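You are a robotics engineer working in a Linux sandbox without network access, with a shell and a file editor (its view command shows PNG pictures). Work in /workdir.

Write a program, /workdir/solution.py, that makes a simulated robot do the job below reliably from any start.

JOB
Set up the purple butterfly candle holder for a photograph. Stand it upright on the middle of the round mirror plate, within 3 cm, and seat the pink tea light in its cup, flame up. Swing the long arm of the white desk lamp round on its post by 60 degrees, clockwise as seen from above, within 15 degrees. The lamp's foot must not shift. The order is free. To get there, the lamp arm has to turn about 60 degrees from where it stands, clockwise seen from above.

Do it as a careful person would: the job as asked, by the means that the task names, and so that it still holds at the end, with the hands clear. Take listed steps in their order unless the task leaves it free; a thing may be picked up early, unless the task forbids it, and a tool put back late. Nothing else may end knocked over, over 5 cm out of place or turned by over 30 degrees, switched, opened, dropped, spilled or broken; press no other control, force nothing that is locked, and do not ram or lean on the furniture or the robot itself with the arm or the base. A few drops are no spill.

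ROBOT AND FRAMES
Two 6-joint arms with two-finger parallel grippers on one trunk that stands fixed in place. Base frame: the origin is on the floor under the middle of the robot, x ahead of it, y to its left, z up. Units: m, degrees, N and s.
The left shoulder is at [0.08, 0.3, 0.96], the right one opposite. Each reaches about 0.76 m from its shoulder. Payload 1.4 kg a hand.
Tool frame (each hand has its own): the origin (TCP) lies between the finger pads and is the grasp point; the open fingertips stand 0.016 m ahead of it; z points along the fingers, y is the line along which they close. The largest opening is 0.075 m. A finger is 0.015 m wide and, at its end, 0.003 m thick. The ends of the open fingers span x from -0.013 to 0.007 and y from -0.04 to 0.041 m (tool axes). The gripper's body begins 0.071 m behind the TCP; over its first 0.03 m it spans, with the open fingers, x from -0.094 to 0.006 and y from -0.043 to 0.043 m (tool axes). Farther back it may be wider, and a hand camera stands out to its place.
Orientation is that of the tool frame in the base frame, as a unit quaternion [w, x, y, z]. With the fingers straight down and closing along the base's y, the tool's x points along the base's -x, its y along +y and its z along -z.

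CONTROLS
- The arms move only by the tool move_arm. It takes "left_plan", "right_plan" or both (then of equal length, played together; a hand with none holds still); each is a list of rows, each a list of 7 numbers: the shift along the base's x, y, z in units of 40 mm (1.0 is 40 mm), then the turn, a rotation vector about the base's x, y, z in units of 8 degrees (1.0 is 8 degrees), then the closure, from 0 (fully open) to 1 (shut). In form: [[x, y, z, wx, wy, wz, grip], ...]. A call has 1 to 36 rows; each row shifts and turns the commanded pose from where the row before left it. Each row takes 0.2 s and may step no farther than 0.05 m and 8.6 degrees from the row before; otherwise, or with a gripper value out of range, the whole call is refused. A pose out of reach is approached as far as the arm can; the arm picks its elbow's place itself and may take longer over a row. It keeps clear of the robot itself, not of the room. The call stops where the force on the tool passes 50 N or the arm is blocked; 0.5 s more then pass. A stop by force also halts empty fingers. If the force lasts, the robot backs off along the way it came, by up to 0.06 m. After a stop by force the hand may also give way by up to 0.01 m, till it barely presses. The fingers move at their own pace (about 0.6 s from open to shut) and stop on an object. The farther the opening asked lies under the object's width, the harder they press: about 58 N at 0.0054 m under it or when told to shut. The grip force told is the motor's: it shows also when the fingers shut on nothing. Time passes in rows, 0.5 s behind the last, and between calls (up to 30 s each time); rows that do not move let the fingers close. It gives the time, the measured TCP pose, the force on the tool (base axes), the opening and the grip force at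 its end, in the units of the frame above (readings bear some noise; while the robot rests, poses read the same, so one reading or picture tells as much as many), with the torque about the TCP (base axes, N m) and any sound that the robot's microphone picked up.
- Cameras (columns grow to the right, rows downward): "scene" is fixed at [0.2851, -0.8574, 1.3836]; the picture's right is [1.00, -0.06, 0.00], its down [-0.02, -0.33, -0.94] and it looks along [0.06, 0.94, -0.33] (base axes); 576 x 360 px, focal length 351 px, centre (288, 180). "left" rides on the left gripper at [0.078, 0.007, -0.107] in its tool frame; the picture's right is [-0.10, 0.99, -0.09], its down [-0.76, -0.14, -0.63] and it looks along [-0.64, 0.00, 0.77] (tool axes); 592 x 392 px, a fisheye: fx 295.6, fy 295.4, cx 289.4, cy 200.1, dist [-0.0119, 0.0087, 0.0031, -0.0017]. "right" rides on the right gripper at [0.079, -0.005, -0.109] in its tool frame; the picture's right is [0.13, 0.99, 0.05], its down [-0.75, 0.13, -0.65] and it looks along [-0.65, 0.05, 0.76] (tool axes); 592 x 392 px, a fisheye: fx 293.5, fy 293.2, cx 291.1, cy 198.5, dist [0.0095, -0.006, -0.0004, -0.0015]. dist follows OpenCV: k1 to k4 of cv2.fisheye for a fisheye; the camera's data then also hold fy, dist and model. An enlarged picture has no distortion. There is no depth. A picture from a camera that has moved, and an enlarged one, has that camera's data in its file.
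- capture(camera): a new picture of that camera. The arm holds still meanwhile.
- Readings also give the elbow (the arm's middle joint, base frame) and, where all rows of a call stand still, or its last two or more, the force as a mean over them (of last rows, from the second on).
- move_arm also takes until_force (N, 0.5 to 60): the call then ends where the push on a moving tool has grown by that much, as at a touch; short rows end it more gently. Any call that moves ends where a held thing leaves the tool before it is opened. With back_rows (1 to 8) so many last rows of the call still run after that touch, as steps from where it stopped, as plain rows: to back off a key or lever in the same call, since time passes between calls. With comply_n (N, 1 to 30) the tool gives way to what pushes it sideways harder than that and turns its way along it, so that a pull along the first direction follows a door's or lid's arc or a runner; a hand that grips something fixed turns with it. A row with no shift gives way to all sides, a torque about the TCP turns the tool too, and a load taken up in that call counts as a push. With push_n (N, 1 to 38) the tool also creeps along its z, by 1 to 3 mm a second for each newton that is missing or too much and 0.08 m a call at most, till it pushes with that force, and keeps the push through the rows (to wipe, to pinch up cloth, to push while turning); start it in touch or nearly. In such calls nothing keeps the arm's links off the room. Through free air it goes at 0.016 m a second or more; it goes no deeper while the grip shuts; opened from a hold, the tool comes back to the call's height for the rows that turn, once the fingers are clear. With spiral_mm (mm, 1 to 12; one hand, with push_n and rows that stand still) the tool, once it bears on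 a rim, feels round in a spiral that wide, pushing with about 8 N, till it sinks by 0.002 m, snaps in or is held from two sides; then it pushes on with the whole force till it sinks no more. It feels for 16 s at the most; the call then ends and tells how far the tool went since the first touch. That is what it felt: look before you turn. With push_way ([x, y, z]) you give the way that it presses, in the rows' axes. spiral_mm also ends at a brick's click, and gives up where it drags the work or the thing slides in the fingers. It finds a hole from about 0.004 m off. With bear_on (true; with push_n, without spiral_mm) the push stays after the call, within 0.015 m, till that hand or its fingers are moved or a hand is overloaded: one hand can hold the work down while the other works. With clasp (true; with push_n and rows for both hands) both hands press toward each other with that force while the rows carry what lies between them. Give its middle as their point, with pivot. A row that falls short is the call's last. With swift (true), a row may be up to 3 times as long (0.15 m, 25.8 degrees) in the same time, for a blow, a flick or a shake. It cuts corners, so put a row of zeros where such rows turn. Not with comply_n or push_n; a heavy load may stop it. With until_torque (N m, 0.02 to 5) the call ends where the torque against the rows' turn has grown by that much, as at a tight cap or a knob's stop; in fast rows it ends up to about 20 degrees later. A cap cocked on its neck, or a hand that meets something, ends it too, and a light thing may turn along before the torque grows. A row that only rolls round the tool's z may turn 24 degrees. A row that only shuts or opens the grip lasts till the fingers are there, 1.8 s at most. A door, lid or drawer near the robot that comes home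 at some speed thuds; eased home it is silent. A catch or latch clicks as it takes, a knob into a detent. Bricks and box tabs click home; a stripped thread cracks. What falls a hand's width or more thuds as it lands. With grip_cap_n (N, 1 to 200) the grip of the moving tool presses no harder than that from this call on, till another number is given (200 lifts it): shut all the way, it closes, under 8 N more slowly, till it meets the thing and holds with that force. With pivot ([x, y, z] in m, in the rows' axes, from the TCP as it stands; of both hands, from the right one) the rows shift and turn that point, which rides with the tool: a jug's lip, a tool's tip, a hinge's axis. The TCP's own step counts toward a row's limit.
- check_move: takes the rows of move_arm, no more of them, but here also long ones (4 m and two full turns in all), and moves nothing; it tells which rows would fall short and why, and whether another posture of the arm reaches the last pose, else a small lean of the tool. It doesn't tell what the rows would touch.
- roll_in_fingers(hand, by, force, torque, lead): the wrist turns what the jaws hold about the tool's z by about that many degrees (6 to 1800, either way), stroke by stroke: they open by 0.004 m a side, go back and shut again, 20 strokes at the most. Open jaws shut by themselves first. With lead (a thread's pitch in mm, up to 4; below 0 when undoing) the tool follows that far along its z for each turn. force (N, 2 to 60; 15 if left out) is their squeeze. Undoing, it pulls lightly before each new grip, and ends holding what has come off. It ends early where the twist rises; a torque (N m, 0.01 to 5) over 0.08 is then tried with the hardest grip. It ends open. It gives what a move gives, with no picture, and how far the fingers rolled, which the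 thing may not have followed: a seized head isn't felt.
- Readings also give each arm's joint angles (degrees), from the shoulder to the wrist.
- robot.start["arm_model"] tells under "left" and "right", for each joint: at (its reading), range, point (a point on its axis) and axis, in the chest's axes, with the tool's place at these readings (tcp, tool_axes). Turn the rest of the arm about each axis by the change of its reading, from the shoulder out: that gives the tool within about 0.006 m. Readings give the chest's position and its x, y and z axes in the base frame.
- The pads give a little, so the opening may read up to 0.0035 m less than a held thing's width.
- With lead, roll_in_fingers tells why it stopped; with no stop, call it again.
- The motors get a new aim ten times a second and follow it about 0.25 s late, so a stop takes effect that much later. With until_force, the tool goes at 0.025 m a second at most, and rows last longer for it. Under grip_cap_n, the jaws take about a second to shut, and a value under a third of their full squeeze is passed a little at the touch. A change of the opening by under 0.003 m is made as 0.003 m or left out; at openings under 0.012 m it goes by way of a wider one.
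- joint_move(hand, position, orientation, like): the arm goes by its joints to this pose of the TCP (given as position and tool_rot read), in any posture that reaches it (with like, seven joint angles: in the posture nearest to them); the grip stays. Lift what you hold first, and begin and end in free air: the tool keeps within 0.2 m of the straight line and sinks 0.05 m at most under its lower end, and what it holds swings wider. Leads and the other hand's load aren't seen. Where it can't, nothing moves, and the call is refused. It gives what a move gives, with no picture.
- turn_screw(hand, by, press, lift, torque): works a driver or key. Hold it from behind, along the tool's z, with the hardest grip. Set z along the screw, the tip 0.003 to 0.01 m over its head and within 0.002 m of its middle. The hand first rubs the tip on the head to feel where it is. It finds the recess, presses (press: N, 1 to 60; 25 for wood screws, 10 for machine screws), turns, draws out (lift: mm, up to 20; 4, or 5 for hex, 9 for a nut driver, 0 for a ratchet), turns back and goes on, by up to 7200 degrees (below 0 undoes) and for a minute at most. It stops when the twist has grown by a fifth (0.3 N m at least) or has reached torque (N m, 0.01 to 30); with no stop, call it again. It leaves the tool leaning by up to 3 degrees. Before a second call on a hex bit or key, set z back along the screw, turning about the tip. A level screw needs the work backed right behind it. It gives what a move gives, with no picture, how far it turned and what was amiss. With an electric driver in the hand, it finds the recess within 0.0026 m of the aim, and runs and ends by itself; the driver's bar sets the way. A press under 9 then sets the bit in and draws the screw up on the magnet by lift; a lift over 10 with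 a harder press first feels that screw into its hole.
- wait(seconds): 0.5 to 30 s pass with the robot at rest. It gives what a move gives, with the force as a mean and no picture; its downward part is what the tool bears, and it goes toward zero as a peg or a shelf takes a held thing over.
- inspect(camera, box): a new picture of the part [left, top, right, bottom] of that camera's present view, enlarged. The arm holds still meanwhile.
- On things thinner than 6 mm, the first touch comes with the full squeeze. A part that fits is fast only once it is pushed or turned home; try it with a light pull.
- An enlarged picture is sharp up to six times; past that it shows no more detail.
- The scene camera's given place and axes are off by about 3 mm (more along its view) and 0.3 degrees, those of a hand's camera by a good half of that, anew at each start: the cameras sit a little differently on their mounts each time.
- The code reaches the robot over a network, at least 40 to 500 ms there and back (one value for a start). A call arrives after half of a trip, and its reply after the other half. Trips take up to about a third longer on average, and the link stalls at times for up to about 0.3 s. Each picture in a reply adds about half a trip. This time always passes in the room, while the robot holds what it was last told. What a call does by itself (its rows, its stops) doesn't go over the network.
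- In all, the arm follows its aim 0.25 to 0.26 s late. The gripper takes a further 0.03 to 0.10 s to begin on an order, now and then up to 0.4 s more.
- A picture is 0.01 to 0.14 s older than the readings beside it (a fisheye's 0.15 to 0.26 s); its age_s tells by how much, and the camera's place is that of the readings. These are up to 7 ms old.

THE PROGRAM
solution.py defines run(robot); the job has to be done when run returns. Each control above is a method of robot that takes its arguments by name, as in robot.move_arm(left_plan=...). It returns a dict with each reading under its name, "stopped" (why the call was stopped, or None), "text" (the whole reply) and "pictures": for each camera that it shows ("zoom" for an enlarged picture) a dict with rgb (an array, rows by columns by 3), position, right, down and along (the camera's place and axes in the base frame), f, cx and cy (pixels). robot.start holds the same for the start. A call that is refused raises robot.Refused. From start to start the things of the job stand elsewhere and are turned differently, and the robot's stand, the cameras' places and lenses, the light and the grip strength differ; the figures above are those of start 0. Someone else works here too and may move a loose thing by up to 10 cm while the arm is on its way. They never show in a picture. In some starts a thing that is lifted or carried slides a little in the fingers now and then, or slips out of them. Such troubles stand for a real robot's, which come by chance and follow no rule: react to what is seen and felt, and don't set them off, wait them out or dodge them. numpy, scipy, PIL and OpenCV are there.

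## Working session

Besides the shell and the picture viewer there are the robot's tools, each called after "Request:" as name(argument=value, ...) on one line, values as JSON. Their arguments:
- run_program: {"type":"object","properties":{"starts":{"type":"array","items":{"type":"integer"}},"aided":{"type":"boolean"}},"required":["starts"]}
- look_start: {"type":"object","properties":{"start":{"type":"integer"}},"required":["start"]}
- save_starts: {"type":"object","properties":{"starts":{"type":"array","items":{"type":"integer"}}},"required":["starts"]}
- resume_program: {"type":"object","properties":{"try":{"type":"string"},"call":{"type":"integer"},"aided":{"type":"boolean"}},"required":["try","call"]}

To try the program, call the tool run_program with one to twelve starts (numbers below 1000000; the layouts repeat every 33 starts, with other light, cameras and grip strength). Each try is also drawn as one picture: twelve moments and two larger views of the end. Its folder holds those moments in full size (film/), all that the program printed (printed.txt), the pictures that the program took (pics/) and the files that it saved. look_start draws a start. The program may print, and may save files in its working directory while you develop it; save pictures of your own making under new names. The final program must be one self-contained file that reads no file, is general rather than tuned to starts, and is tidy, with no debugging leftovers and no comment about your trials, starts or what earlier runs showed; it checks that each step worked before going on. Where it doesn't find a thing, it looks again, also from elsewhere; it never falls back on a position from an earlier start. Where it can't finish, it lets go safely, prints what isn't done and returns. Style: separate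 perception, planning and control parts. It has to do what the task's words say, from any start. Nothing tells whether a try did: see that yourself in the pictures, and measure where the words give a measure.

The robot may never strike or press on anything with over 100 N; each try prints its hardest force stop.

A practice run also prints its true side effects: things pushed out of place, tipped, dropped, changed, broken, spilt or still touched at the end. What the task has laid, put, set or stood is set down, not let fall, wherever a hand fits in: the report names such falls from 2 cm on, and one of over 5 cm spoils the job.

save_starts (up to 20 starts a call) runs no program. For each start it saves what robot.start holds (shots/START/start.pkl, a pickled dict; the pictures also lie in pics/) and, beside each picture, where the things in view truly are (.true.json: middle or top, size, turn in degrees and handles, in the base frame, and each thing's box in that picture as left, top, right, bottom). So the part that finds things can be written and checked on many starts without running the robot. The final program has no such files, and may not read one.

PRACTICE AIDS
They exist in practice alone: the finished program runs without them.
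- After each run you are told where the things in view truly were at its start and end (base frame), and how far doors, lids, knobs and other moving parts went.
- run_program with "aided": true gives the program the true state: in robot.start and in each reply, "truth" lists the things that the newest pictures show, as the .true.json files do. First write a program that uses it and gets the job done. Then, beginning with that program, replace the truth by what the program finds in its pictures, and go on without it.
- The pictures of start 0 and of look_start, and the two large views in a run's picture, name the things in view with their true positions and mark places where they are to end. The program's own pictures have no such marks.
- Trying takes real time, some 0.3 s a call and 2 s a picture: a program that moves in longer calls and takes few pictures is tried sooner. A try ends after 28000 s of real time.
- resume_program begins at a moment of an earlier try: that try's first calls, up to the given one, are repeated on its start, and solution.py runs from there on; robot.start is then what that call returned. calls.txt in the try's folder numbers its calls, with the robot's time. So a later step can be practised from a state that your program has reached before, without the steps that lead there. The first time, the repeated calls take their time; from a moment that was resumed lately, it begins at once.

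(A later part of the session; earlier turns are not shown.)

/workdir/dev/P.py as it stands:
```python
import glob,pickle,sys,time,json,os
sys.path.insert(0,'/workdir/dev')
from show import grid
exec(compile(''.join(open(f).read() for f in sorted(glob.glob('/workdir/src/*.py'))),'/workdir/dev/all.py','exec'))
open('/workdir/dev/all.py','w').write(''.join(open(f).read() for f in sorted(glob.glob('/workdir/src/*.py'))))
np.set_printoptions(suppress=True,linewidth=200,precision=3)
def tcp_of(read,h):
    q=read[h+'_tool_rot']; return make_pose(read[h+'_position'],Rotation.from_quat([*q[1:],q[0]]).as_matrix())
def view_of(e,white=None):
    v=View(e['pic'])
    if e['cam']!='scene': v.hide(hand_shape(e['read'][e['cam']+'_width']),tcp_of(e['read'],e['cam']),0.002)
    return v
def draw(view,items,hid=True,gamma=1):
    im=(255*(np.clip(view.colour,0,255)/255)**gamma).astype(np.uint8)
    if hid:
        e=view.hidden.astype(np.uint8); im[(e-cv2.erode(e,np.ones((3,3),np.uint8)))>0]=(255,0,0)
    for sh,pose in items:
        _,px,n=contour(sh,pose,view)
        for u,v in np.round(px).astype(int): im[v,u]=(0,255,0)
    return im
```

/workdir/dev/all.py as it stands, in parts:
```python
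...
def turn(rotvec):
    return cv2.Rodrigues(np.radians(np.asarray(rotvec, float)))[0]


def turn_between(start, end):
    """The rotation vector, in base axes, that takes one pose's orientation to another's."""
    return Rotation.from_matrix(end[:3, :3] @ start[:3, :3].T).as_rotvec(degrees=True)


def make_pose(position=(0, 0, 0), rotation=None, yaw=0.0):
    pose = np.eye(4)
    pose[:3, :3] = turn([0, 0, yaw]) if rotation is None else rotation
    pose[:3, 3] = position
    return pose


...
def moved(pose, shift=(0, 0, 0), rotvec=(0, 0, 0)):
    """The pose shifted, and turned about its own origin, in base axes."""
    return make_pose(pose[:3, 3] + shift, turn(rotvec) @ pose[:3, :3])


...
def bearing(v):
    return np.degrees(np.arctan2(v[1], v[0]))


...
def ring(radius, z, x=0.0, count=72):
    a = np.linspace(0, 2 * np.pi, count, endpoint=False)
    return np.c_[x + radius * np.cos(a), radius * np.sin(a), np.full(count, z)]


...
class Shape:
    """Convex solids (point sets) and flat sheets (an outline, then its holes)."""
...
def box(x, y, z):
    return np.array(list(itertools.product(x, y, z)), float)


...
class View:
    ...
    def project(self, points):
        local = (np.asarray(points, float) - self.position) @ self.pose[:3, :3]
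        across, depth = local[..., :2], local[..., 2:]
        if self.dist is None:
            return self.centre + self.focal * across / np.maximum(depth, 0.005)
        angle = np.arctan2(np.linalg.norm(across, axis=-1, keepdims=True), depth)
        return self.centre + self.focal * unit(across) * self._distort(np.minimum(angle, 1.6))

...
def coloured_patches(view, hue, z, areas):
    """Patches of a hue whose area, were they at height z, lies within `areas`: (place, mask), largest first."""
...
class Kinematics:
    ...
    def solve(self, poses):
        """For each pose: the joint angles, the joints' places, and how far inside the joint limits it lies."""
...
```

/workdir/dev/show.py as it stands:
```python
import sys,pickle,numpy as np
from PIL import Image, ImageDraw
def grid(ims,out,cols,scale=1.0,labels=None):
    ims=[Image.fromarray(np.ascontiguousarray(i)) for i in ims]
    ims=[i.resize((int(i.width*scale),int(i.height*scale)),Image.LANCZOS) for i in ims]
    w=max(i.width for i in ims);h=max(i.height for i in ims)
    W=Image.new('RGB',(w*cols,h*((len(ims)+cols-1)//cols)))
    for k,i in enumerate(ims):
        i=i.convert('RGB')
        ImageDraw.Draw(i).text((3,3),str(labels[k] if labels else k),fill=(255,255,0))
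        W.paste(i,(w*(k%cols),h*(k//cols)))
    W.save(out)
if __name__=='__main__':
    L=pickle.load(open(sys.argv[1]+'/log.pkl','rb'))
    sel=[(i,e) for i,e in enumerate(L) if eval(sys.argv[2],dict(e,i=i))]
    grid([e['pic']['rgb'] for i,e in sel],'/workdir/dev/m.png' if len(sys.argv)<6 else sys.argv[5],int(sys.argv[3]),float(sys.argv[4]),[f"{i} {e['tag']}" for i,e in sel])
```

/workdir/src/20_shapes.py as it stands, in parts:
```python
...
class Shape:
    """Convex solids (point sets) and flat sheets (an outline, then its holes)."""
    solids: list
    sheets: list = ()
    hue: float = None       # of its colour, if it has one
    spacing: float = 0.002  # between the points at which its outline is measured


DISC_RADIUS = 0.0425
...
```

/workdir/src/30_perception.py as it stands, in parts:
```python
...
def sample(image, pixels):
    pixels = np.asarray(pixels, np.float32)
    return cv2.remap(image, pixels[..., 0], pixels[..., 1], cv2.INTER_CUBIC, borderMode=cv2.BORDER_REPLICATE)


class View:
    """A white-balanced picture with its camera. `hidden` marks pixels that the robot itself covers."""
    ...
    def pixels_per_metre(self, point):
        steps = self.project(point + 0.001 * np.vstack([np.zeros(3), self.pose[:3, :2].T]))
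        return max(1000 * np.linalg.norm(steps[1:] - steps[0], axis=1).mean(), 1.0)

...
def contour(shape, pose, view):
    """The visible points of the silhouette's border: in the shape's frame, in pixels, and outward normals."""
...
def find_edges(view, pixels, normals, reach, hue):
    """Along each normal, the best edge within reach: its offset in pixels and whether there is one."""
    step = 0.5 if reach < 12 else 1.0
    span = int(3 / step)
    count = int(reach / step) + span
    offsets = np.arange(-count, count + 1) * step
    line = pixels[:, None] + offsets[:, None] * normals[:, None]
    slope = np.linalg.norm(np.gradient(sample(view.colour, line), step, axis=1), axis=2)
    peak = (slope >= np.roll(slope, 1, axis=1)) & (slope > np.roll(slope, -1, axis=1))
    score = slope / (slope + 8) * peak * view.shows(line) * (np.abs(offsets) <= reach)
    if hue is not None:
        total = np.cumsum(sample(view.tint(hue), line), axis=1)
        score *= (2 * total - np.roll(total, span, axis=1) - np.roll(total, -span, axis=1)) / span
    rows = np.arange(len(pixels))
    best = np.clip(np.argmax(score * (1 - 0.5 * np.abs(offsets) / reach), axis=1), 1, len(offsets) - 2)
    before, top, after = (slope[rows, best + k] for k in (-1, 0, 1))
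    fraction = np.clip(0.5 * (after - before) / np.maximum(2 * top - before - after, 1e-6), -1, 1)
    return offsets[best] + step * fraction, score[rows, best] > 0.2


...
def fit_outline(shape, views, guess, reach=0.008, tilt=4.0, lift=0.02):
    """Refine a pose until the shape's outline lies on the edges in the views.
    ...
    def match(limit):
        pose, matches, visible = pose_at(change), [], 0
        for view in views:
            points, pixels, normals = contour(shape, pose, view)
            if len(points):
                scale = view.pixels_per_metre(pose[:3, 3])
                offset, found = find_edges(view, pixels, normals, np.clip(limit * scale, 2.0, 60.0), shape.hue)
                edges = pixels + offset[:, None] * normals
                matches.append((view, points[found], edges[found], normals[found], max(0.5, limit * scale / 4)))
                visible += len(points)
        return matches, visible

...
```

View /workdir/dev/m.png

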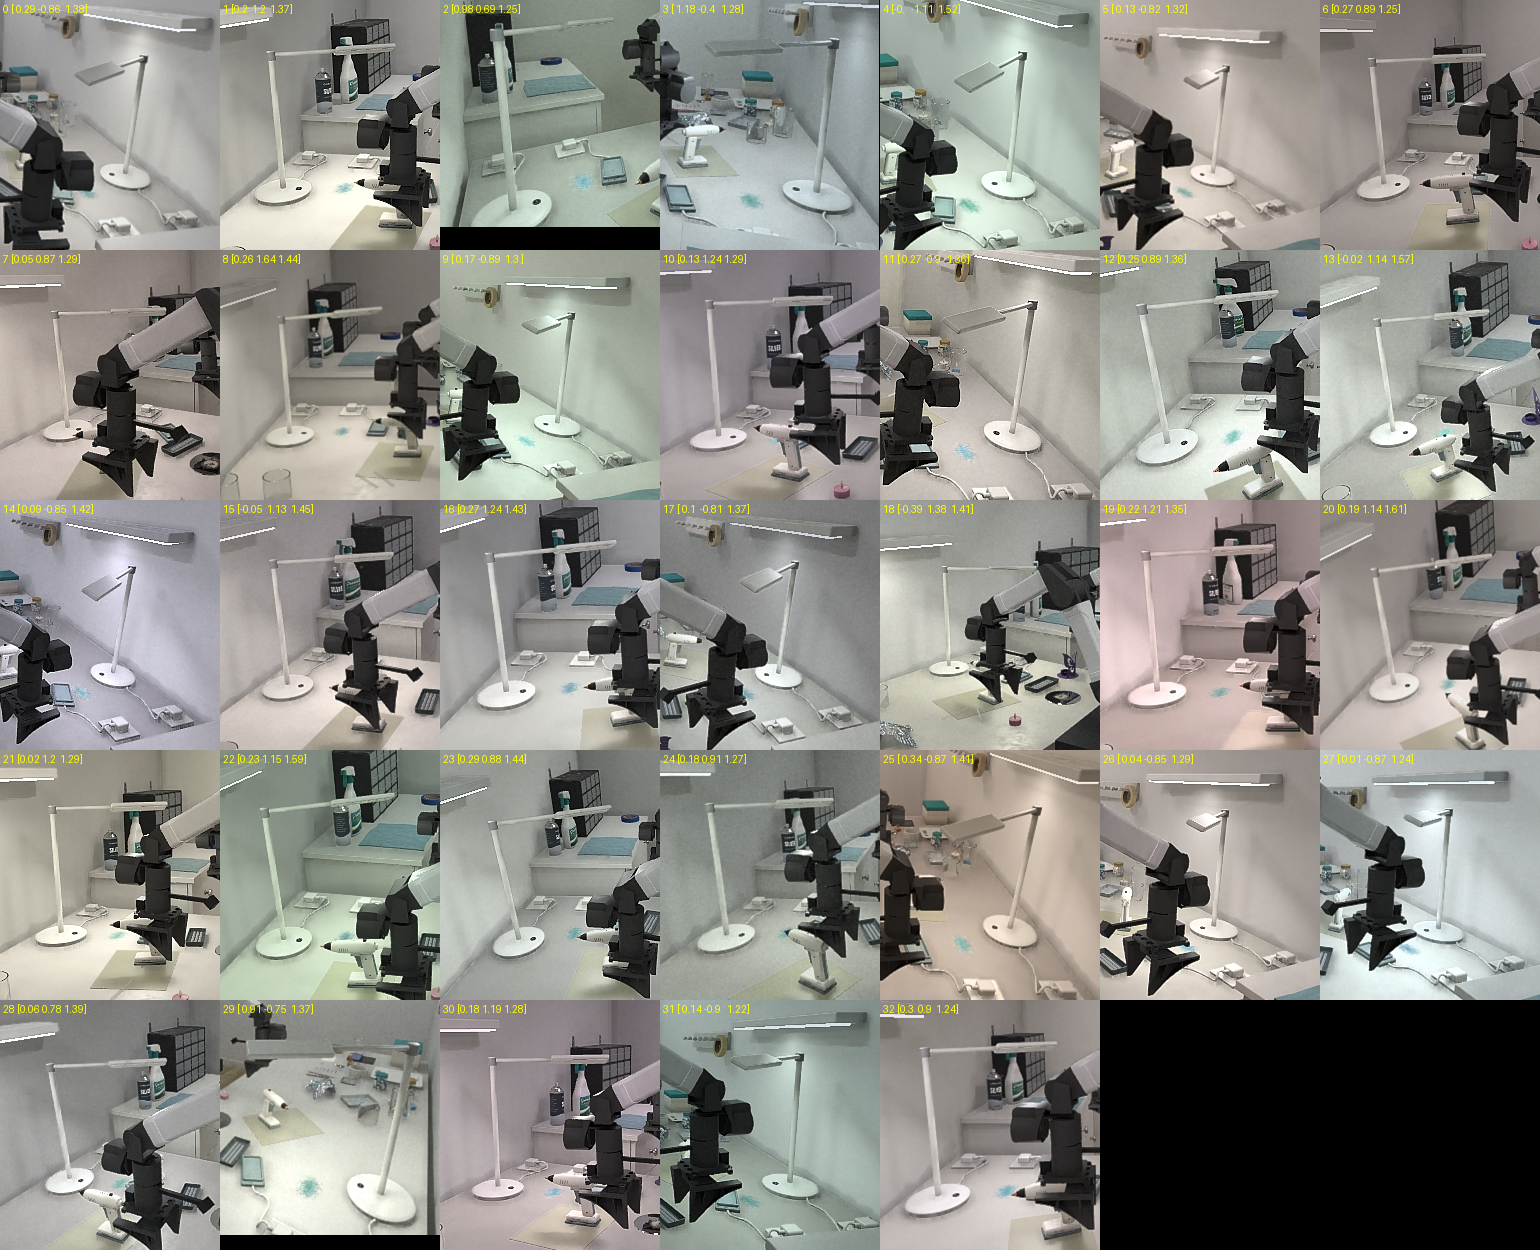

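```bash
cd /workdir && python - <<'E'
import re
s=open('src/30_perception.py').read()
s=s.replace("""    slope = np.linalg.norm(np.gradient(sample(view.colour, line), step, axis=1), axis=2)
""","""    beside = normals[:, None, ::-1] * [1, -1]
    profile = np.mean([sample(view.colour, line + k * beside) for k in (-1.5, 0, 1.5)], axis=0)
    slope = np.linalg.norm(np.gradient(profile, step, axis=1), axis=2)
""")
open('src/30_perception.py','w').write(s)
E
cat > dev/dims.py <<'E'
from P import *
from scipy.spatial import cKDTree
def fit_dims(build,p0,sets,rounds=4,reach=(.006,.004,.003,.002),tilt=.3,lift=.005):
    p=np.array(p0,float)
    for it in range(rounds):
        sh=build(p); data=[]
        for k,(views,pose) in enumerate(sets):
            f=fit_outline(sh,views,pose,reach[it],tilt,lift); sets[k]=(views,f.pose)
            for v in views:
                pts,px,n=contour(sh,f.pose,v)
                if len(pts)==0: continue
                sc=v.pixels_per_metre(f.pose[:3,3]); off,ok=find_edges(v,px,n,max(2,reach[it]*sc),sh.hue)
                data.append((v,k,(px+off[:,None]*n)[ok]))
        def res(x):
            sh=build(x[:len(p)]); out=[(x[:len(p)]-p0)/3,x[len(p):]/2]
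            for v,k,e in data:
                _,px,n=contour(sh,moved(sets[k][1],x[len(p)+3*k:len(p)+3*k+3]/1000),v); i=cKDTree(px).query(e)[1]; out.append(((e-px[i])*n[i]).sum(1))
            return np.concatenate(out)
        x=np.r_[p,np.zeros(3*len(sets))]
        for _ in range(2):
            r=res(x); J=np.stack([(res(x+.3*e)-r)/.3 for e in np.eye(len(x))],1); J=np.clip(J,-8,8); W=1/(1+r**2)
            x=x-np.linalg.solve((J.T*W)@J,(J.T*W)@r)
        p=x[:len(p)]; print(p.round(1),np.median(abs(r)))
    return p
if __name__=='__main__':
    def build(p):
        fr,fh,pr,kr,kb,kt,rr,rz,h0,h1,hw,hb,ht=p/1000
        rod=ring(rr,0,count=16)[:,[2,0,1]]
        return Shape([np.vstack([ring(fr,0),ring(fr,fh-.004),ring(fr-.004,fh)]),np.vstack([ring(pr,fh),ring(pr,kb)]),box((-kr,kr),(-kr,kr),(kb,kt)),
          np.vstack([rod+[0,0,rz],rod+[h0,0,rz]]),np.vstack([box((h0,h1),(-hw+.003,hw-.003),(hb+.003,ht-.003)),box((h0+.003,h1-.003),(-hw,hw),(hb+.003,ht-.003)),box((h0+.003,h1-.003),(-hw+.003,hw-.003),(hb,ht))])],spacing=.004)
    sets=[]
    for s in (1,2,3,4,8,11,13,18):
        L=pickle.load(open(f'/workdir/runs/007_start{s}/log.pkl','rb')); l=L[0]['truth']['lamp arm']; p=np.array(l['pivot'])
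        sets.append(([View(e['pic']) for e in L if e['tag']=='lz'],make_pose(p-[0,0,.412],yaw=bearing(np.array(l['handles'][0])-p))))
    t0=[q for _,q in sets]
    p=fit_dims(build,[75,16,9.5,11,400,424,7,412,172,354,35,403,419],sets)
    ims=[]
    for (views,pose),t in zip(sets,t0):
        print((pose-t)[:3,3]*1000,turn_between(t,pose))
        ims+=[draw(v,[(build(p),pose)]) for v in views]
    grid(ims[:12],'m.png',3)
E
cd dev && time python dims.py
```

```text
[ 75.6  16.5   8.4  10.4 400.8 424.1   6.6 412.2 172.4 355.   34.7 403.3 419.1] 1.3787268773785433
[ 76.2  16.3   8.    9.6 401.2 424.    6.3 412.2 173.  355.8  34.2 403.3 419.1] 0.5029541457636094
[ 76.8  15.8   8.    9.2 401.3 423.6   6.2 411.8 173.6 356.2  34.1 403.  418.9] 0.3944593560010576
[ 77.3  15.4   8.    9.  401.2 423.3   6.1 411.5 174.  356.3  33.9 402.7 418.9] 0.35085892549673625
[-0.841 -3.629  2.014] [ 0.017 -0.192 -3.81 ]
[-6.099 -4.399  1.558] [ 0.414 -0.029  0.525]
[ 2.319 -3.413  4.325] [ 0.707  0.139 -0.057]
[ 2.083 -7.041  3.302] [ 0.444 -0.624 -2.021]
[  6.903 -17.968  -9.397] [1.041 0.506 3.175]
[ 0.291 -0.071  0.786] [ 0.532 -0.197 -1.146]
[ 1.519 -8.548 -4.906] [0.811 0.502 1.997]
[ 12.45  -16.468  -2.283] [-0.687 -0.637  0.102]
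real	0m9.523s
user	0m10.248s
sys	0m0.093s
```

View /workdir/dev/m.png

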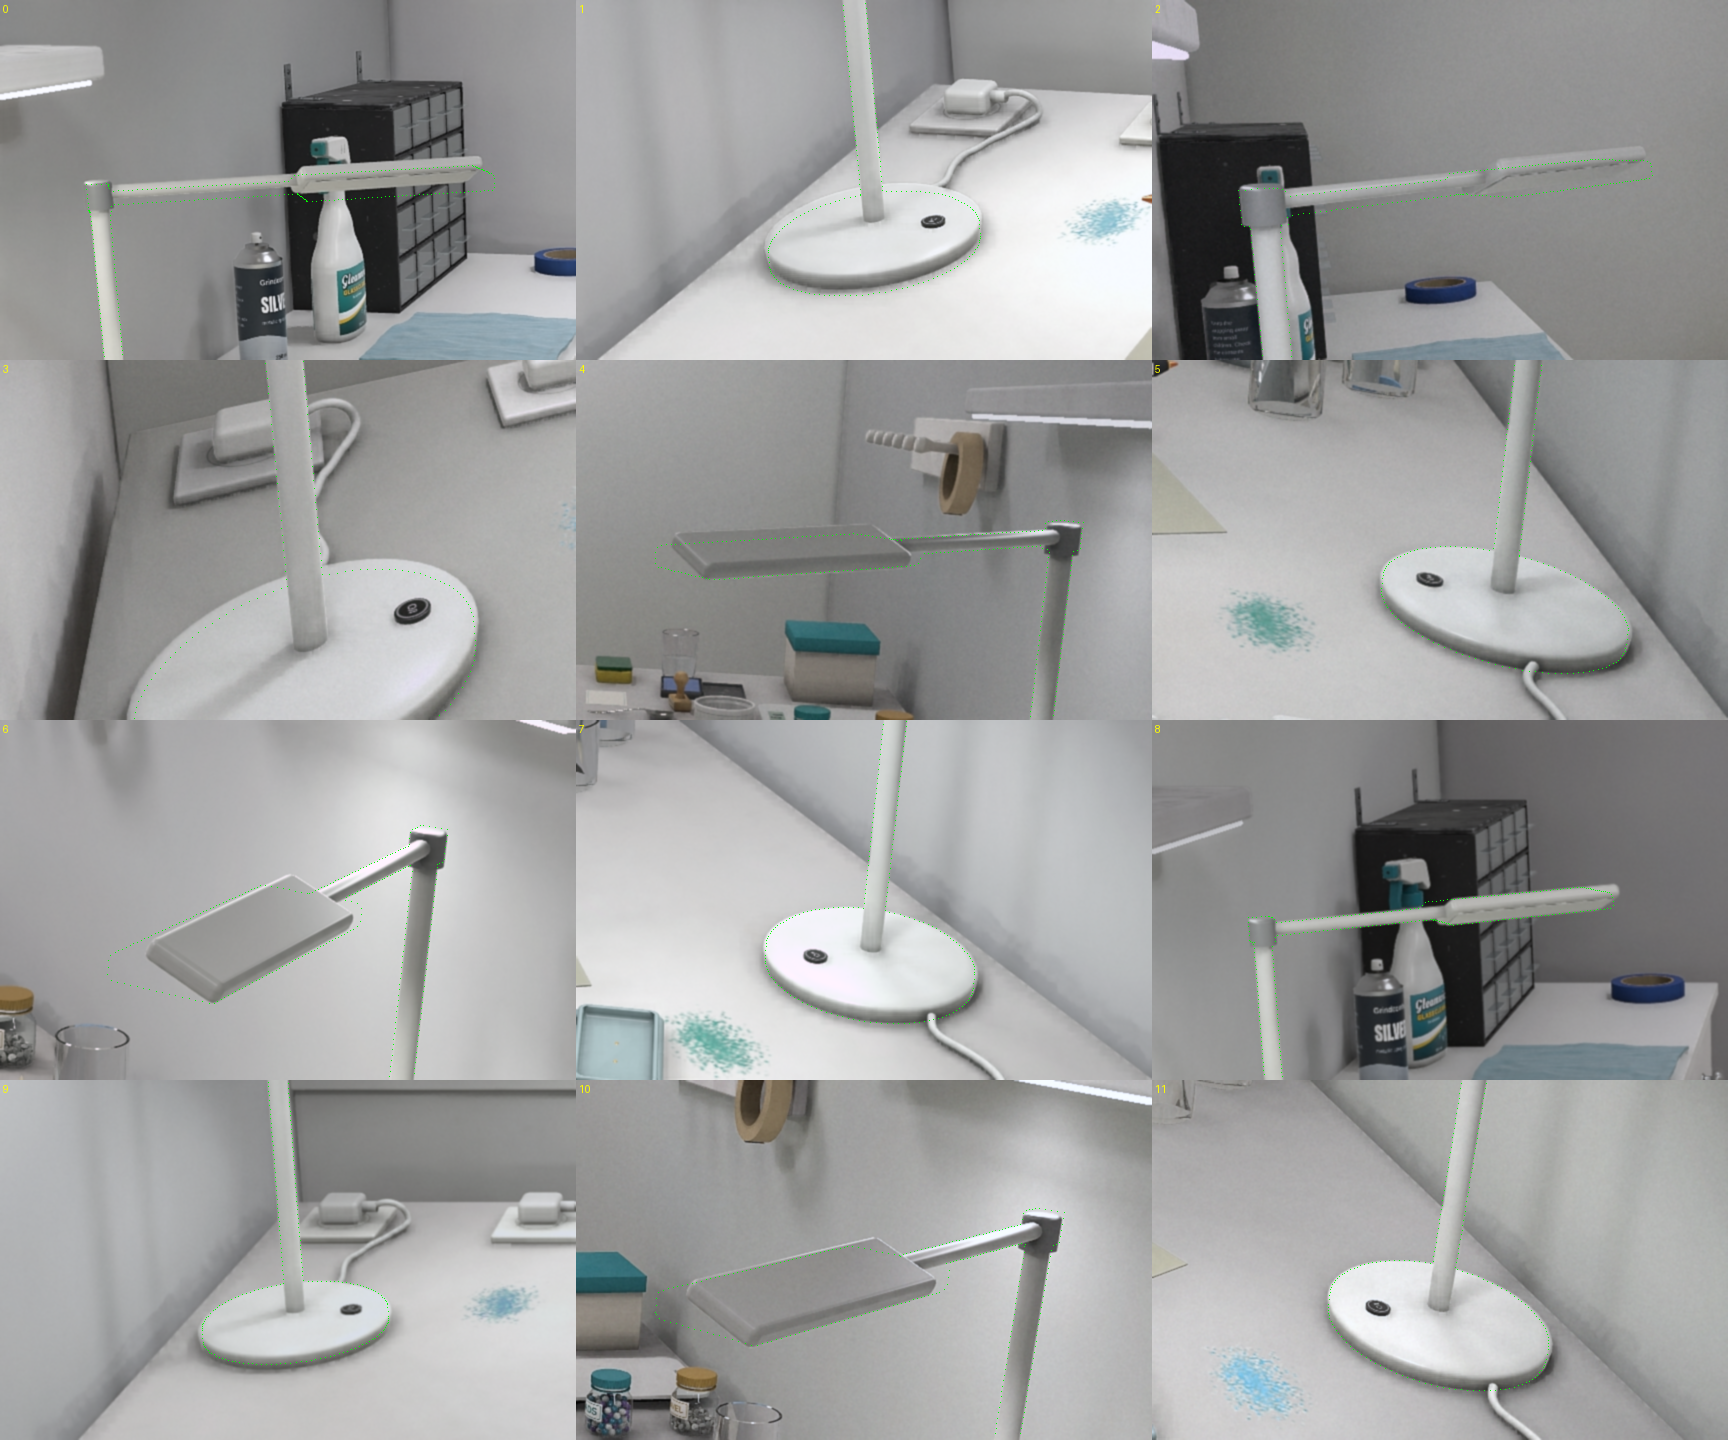

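```bash
cd /workdir/dev && python - <<'E'
s=open('dims.py').read()
a=s.index("    def build(p):\n        fr"); b=s.index("    sets=[]")
s=s[:a]+'''    def build(p):
        fr,fh,pr,kr,kb,kt,rr,rz,h0,h1,hw,hb,ht,roll=p/1000
        rod=ring(rr,0,count=16)[:,[2,0,1]]; c=.002
        head=np.vstack([box((h0,h1),(-hw+c,hw-c),(hb+c,ht-c)),box((h0+c,h1-c),(-hw,hw),(hb+c,ht-c)),box((h0+c,h1-c),(-hw+c,hw-c),(hb,ht))])@turn([roll*1000,0,0]).T+[0,0,rz]
        return Shape([np.vstack([ring(fr,0),ring(fr,fh-.004),ring(fr-.004,fh)]),np.vstack([ring(pr,fh),ring(pr,kb)]),box((-kr,kr),(-kr,kr),(kb,kt)),
          np.vstack([rod+[0,0,rz],rod+[h0,0,rz]]),head],spacing=.004)
'''+s[b:]
s=s.replace("[75,16,9.5,11,400,424,7,412,172,354,35,403,419],sets)","[79,15,8,9,401,423,6,412,172,345,30,-6,6,-22],sets,rounds=7,reach=(.008,.006,.004,.004,.003,.002,.002),tilt=.1)")
open('dims.py','w').write(s)
E
time python dims.py
```

```text
[ 79.2  15.2   8.    9.  400.5 422.8   5.9 412.2 172.8 345.8  28.7  -6.4   6.  -22.5] 0.39080879941986835
[ 79.2  15.1   8.    9.  400.4 422.4   6.  412.2 173.1 346.   28.   -6.5   6.2 -22.6] 0.3391306637251202
[ 79.3  14.9   8.    9.  400.4 422.3   6.  412.2 173.5 346.1  27.4  -6.7   6.5 -22.6] 0.3106943988535946
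[ 79.3  14.8   8.    9.  400.5 422.3   6.  412.2 173.5 346.5  26.8  -6.7   6.6 -23. ] 0.30505501765864446
[ 79.3  14.8   8.    9.  400.4 422.3   6.  412.2 173.6 346.6  26.2  -6.9   6.8 -22.9] 0.2884435202064169
[ 79.3  14.7   8.    9.  400.4 422.3   6.  412.2 173.5 347.   25.7  -6.9   6.8 -23.4] 0.264830586316732
[ 79.3  14.7   8.    9.  400.4 422.3   6.  412.4 173.5 347.4  25.3  -6.9   6.8 -23.7] 0.25489168508320925
[ 1.092 -7.163  6.743] [-0.363 -0.391 -1.317]
[-6.356 -6.806  5.741] [ 0.078  0.012 -1.   ]
[0.724 0.295 3.099] [ 0.124 -0.141 -1.928]
[ 5.979 -2.736  0.983] [ 0.091 -0.358 -1.057]
[ 1.339 -3.802 -5.05 ] [-0.196  0.025 -1.727]
[ 4.516  5.31  -2.237] [ 0.191 -0.11  -1.141]
[-1.721 -4.699 -3.829] [ 0.102 -0.115 -1.327]
[ 15.941 -20.211  -4.105] [ 0.088  0.082 -1.305]
real	0m16.172s
user	0m17.364s
sys	0m0.161s
```

View /workdir/dev/m.png

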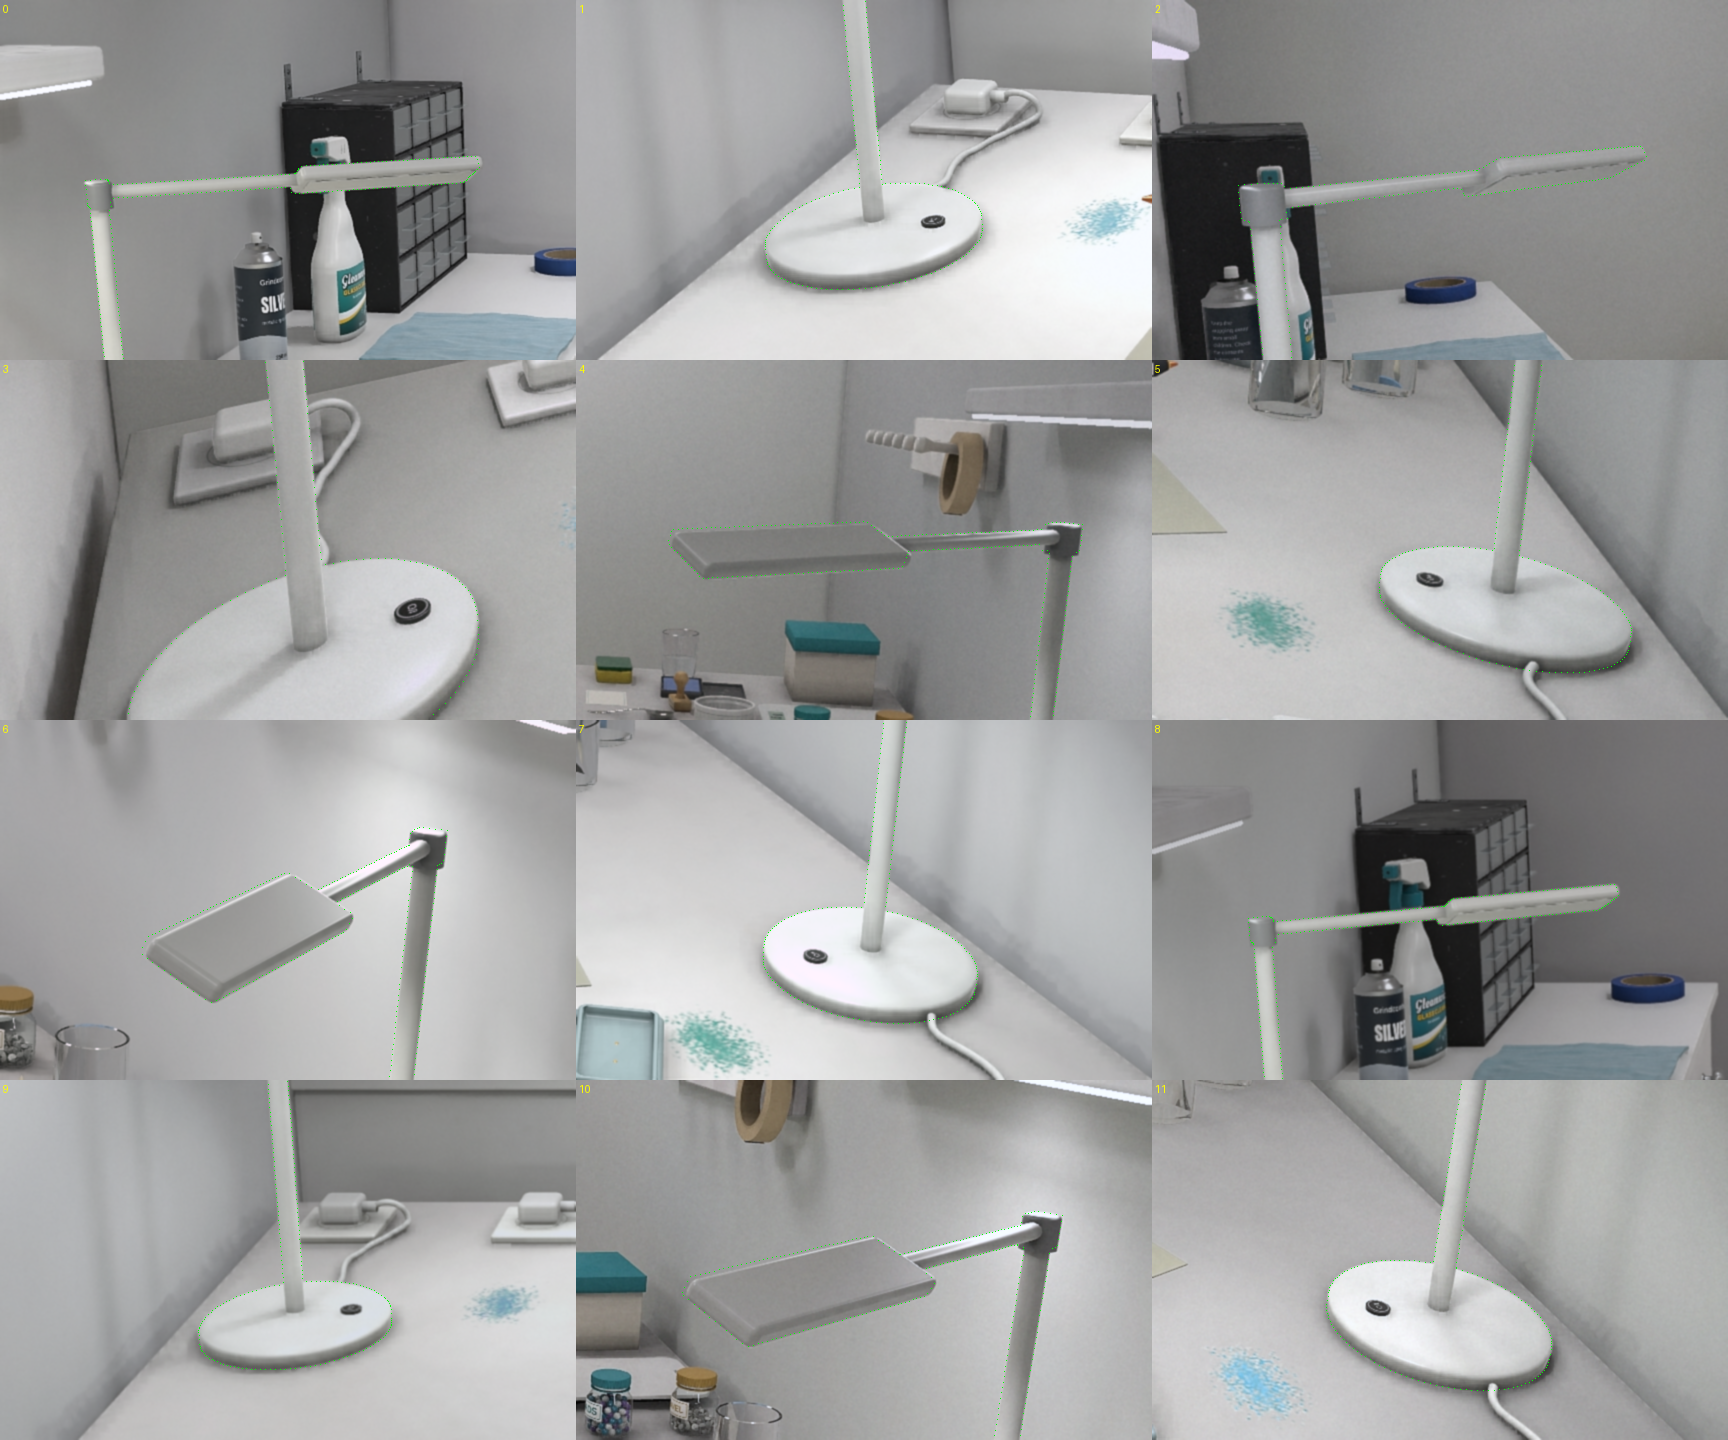

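```bash
cd /workdir/dev && cat > t5.py <<'E'
from dims import *
L=pickle.load(open('/workdir/runs/005_start5/log.pkl','rb'))
def build(p):
    h,c1,c2,rb=p/1000
    return Shape([np.vstack([ring(rb-c1,0),ring(rb,c1),ring(.019,h-c2),ring(.019-c2,h)])],hue=335,spacing=.001)
ims=[]
for i in (19,21):
    v=view_of(L[i]); sp,patch=coloured_patches(v,335,.775,(.0004,.004))[0]
    for h in (15,16,17,18,19,20):
        f=fit_outline(build(np.array([h,.5,.5,19])),[v],make_pose(sp-[0,0,.009]),.008,8)
        pts,px,n=contour(build(np.array([h,.5,.5,19])),f.pose,v); off,ok=find_edges(v,px,n,4,335)
        print(i,h,f.support,f.pose[:3,3],f.pose[:3,2],np.median(abs(off[ok])))
    im=v.colour.astype(np.uint8); c=v.project(sp+[0,0,.005]).astype(int); print(c)
    ims.append(cv2.resize(im[c[1]-150:c[1]+150,c[0]-150:c[0]+150],None,fx=3,fy=3,interpolation=cv2.INTER_CUBIC))
grid(ims,'m.png',2)
E
python t5.py
```

```text
19 15 0.9931972789115646 [0.387 0.333 0.763] [0.023 0.    1.   ] 0.29761841893196106
19 16 1.0 [0.387 0.333 0.761] [0.015 0.017 1.   ] 0.09228284657001495
19 17 0.9933774834437086 [0.387 0.333 0.76 ] [0.006 0.036 0.999] 0.07673520594835281
19 18 0.9934640522875817 [0.387 0.332 0.759] [-0.004  0.057  0.998] 0.1393621861934662
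19 19 0.9935483870967742 [0.387 0.332 0.759] [-0.012  0.073  0.997] 0.28814486414194107
19 20 0.9936305732484076 [0.387 0.332 0.759] [-0.022  0.093  0.995] 0.4782717567868531
[290 323]
21 15 0.6308724832214765 [0.387 0.341 0.77 ] [-0.018  0.084  0.996] 2.810821756720543
21 16 0.8133333333333334 [0.39  0.336 0.766] [-0.011  0.073  0.997] 1.4607152380049229
21 17 0.7828947368421053 [0.391 0.334 0.763] [0.    0.048 0.999] 0.1379784494638443
21 18 0.8116883116883117 [0.391 0.332 0.762] [0.014 0.02  1.   ] 0.49907166592311114
21 19 0.7756410256410257 [0.393 0.328 0.758] [0.023 0.01  1.   ] 1.490729189477861
21 20 0.6962025316455697 [0.394 0.328 0.757] [ 0.018 -0.016  1.   ] 0.7473170459270477
[303 283]
```

View /workdir/dev/m.png

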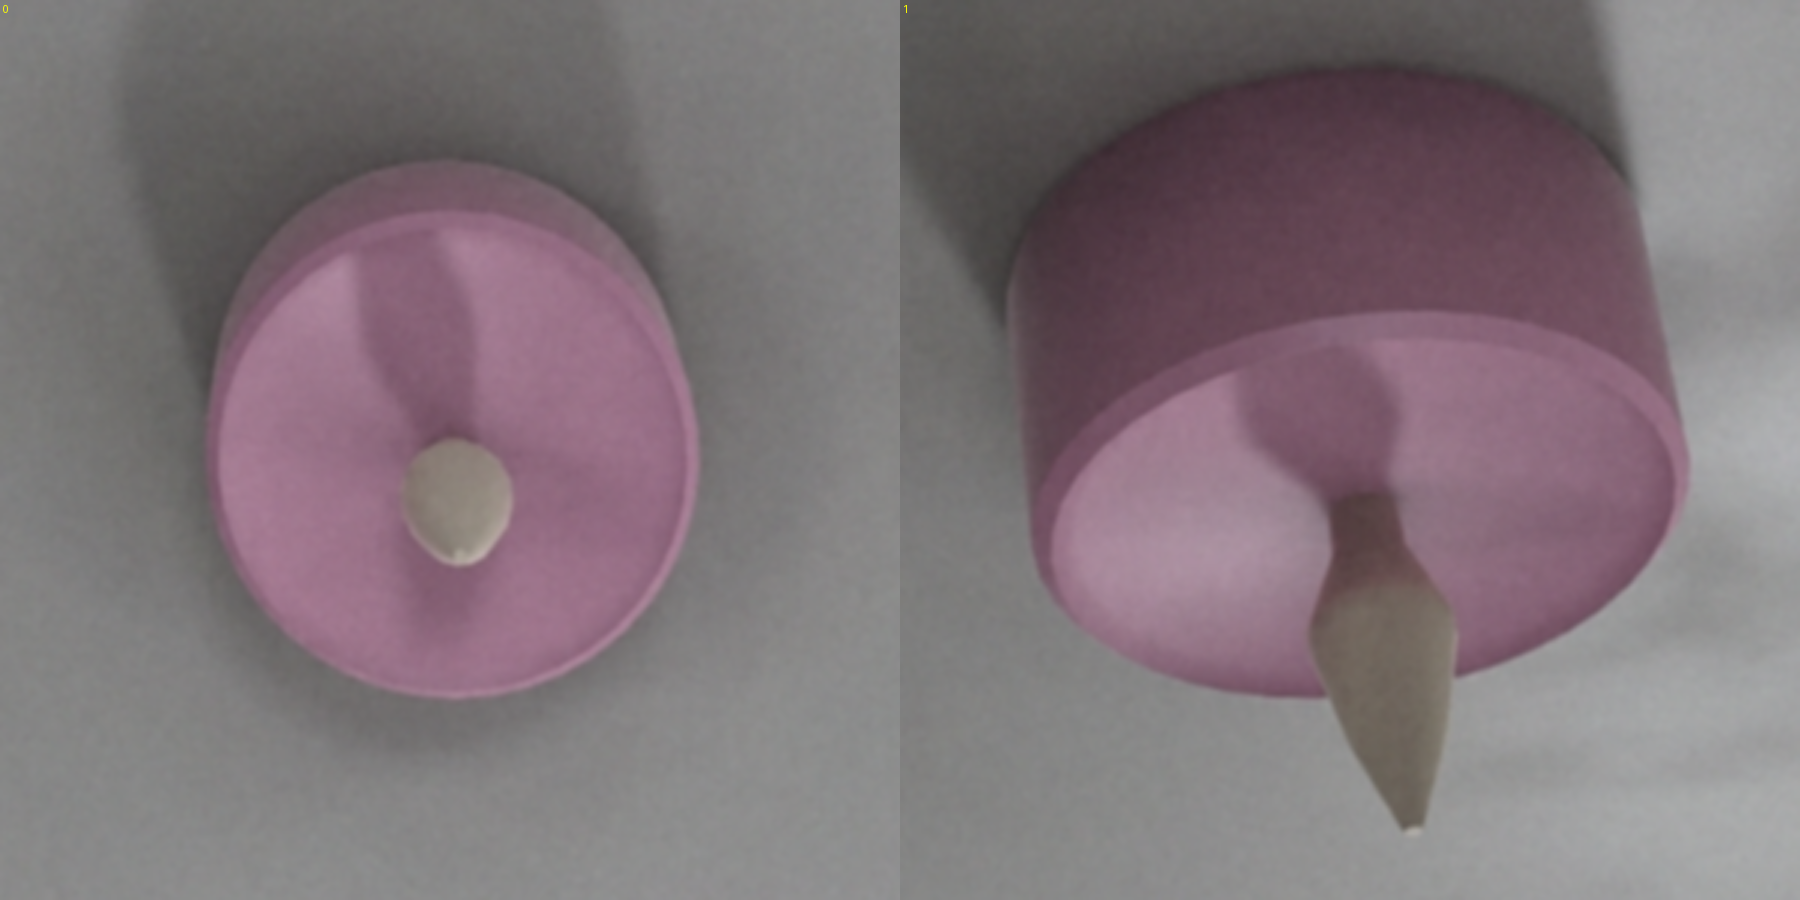

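```bash
cd /workdir && python - <<'E'
s=open('src/20_shapes.py').read()
s=s.replace("""    spacing: float = 0.002  # between the points at which its outline is measured
""","""    spacing: float = 0.002  # between the points at which its outline is measured
    details: list = ()      # shapes whose outlines show within this one's
""")
open('src/20_shapes.py','w').write(s)
s=open('src/30_perception.py').read()
s=s.replace("""        for view in views:
            points, pixels, normals = contour(shape, pose, view)
""","""        for view, part in itertools.product(views, [shape, *shape.details]):
            points, pixels, normals = contour(part, pose, view)
""").replace("2.0, 60.0), shape.hue)","2.0, 60.0), part.hue)")
open('src/30_perception.py','w').write(s)
E
cd dev && cat > t5.py <<'E'
from dims import *
L=pickle.load(open('/workdir/runs/005_start5/log.pkl','rb'))
def build(h,c1,c0=None):
    h/=1000;c1/=1000
    return Shape([np.vstack([ring(.019-c1,0),ring(.019,c1),ring(.019,h)])],hue=335,spacing=.001,
      details=[Shape([ring(.019,h)],spacing=.0015),Shape([np.vstack([ring(r,z,count=16) for r,z in((.002,.0195),(.004,.024),(.0027,.0305),(.0006,.037))])],spacing=.001)])
ims=[]
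for i in (19,21):
    v=view_of(L[i]); sp,patch=coloured_patches(v,335,.775,(.0004,.004))[0]
    g=fit_outline(Shape(build(17,.5).solids,hue=335,spacing=.001),[v],make_pose(sp-[0,0,.009]),.008,8).pose
    for h,c in itertools.product((16,16.5,17,17.5),(.01,.5,1,1.5)):
        sh=build(h,c); f=fit_outline(sh,[v],g,.002,8); o=[]
        for part in [sh,*sh.details]:
            pts,px,n=contour(part,f.pose,v); off,ok=find_edges(v,px,n,4,part.hue); o.append(np.mean(abs(off[ok])))
        print(i,h,c,round(f.support,2),f.pose[:3,3],f.pose[:3,2],np.array(o))
    sh=build(17,1); f=fit_outline(sh,[v],g,.002,8)
    im=draw(v,[(p,f.pose) for p in [sh,*sh.details]]); c=v.project(sp+[0,0,.005]).astype(int); print(c)
    ims.append(cv2.resize(im[c[1]-150:c[1]+150,c[0]-150:c[0]+150],None,fx=2,fy=2,interpolation=cv2.INTER_NEAREST))
grid(ims,'m.png',2)
E
python t5.py
```

```text
19 16 0.01 1.0 [0.387 0.333 0.76 ] [0.013 0.023 1.   ] [0.145 0.235 1.021]
19 16 0.5 1.0 [0.387 0.333 0.76 ] [0.016 0.02  1.   ] [0.092 0.216 0.982]
19 16 1 1.0 [0.387 0.333 0.761] [0.017 0.018 1.   ] [0.112 0.26  0.963]
19 16 1.5 1.0 [0.387 0.333 0.761] [0.018 0.016 1.   ] [0.178 0.284 0.956]
19 16.5 0.01 0.99 [0.387 0.333 0.76 ] [0.017 0.025 1.   ] [0.296 0.325 0.896]
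19 16.5 0.5 0.99 [0.387 0.333 0.76 ] [0.019 0.022 1.   ] [0.239 0.297 0.994]
19 16.5 1 0.99 [0.387 0.333 0.76 ] [0.018 0.018 1.   ] [0.265 0.326 0.881]
19 16.5 1.5 0.99 [0.387 0.333 0.76 ] [0.021 0.015 1.   ] [0.118 0.245 0.912]
19 17 0.01 0.99 [0.387 0.332 0.759] [0.01  0.032 0.999] [0.251 0.272 0.892]
19 17 0.5 0.99 [0.387 0.333 0.761] [0.013 0.03  0.999] [0.638 0.651 0.952]
19 17 1 1.0 [0.387 0.333 0.759] [0.019 0.024 1.   ] [0.169 0.267 0.967]
19 17 1.5 0.99 [0.387 0.333 0.76 ] [0.022 0.017 1.   ] [0.168 0.287 0.972]
19 17.5 0.01 0.99 [0.387 0.333 0.759] [0.009 0.032 0.999] [0.525 0.492 0.828]
19 17.5 0.5 0.99 [0.387 0.333 0.759] [0.01  0.029 1.   ] [0.393 0.431 0.989]
19 17.5 1 1.0 [0.387 0.333 0.759] [0.012 0.026 1.   ] [0.204 0.305 0.865]
19 17.5 1.5 0.99 [0.387 0.333 0.759] [0.013 0.023 1.   ] [0.146 0.247 0.83 ]
[290 323]
21 16 0.01 0.86 [0.39  0.336 0.766] [0.005 0.041 0.999] [1.402 1.497 1.444]
21 16 0.5 0.88 [0.389 0.337 0.766] [0.006 0.039 0.999] [1.906 2.131 1.548]
21 16 1 0.8 [0.39  0.336 0.765] [-0.015  0.078  0.997] [1.242 1.359 1.   ]
21 16 1.5 0.83 [0.389 0.338 0.767] [-0.018  0.089  0.996] [2.672 2.277 0.756]
21 16.5 0.01 0.87 [0.391 0.333 0.763] [0.005 0.039 0.999] [0.464 0.49  1.283]
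21 16.5 0.5 0.86 [0.39  0.336 0.765] [0.006 0.039 0.999] [1.551 1.536 1.011]
21 16.5 1 0.88 [0.389 0.336 0.766] [0.009 0.034 0.999] [1.435 1.646 1.029]
21 16.5 1.5 0.71 [0.387 0.34  0.768] [0.006 0.044 0.999] [2.527 2.017 1.353]
21 17 0.01 0.88 [0.392 0.331 0.761] [0.007 0.043 0.999] [0.944 1.071 1.714]
21 17 0.5 0.89 [0.391 0.333 0.763] [0.005 0.04  0.999] [0.495 0.482 1.319]
21 17 1 0.89 [0.39  0.336 0.765] [0.006 0.038 0.999] [1.714 1.623 0.893]
21 17 1.5 0.87 [0.388 0.339 0.767] [0.006 0.036 0.999] [2.799 2.847 0.692]
21 17.5 0.01 0.81 [0.393 0.329 0.76 ] [0.017 0.057 0.998] [1.463 1.255 1.49 ]
21 17.5 0.5 0.89 [0.392 0.331 0.761] [0.007 0.043 0.999] [0.823 0.915 1.83 ]
21 17.5 1 0.86 [0.391 0.333 0.762] [0.006 0.039 0.999] [0.475 0.454 1.548]
21 17.5 1.5 0.88 [0.39  0.336 0.764] [0.007 0.036 0.999] [1.615 1.441 1.11 ]
[303 283]
```

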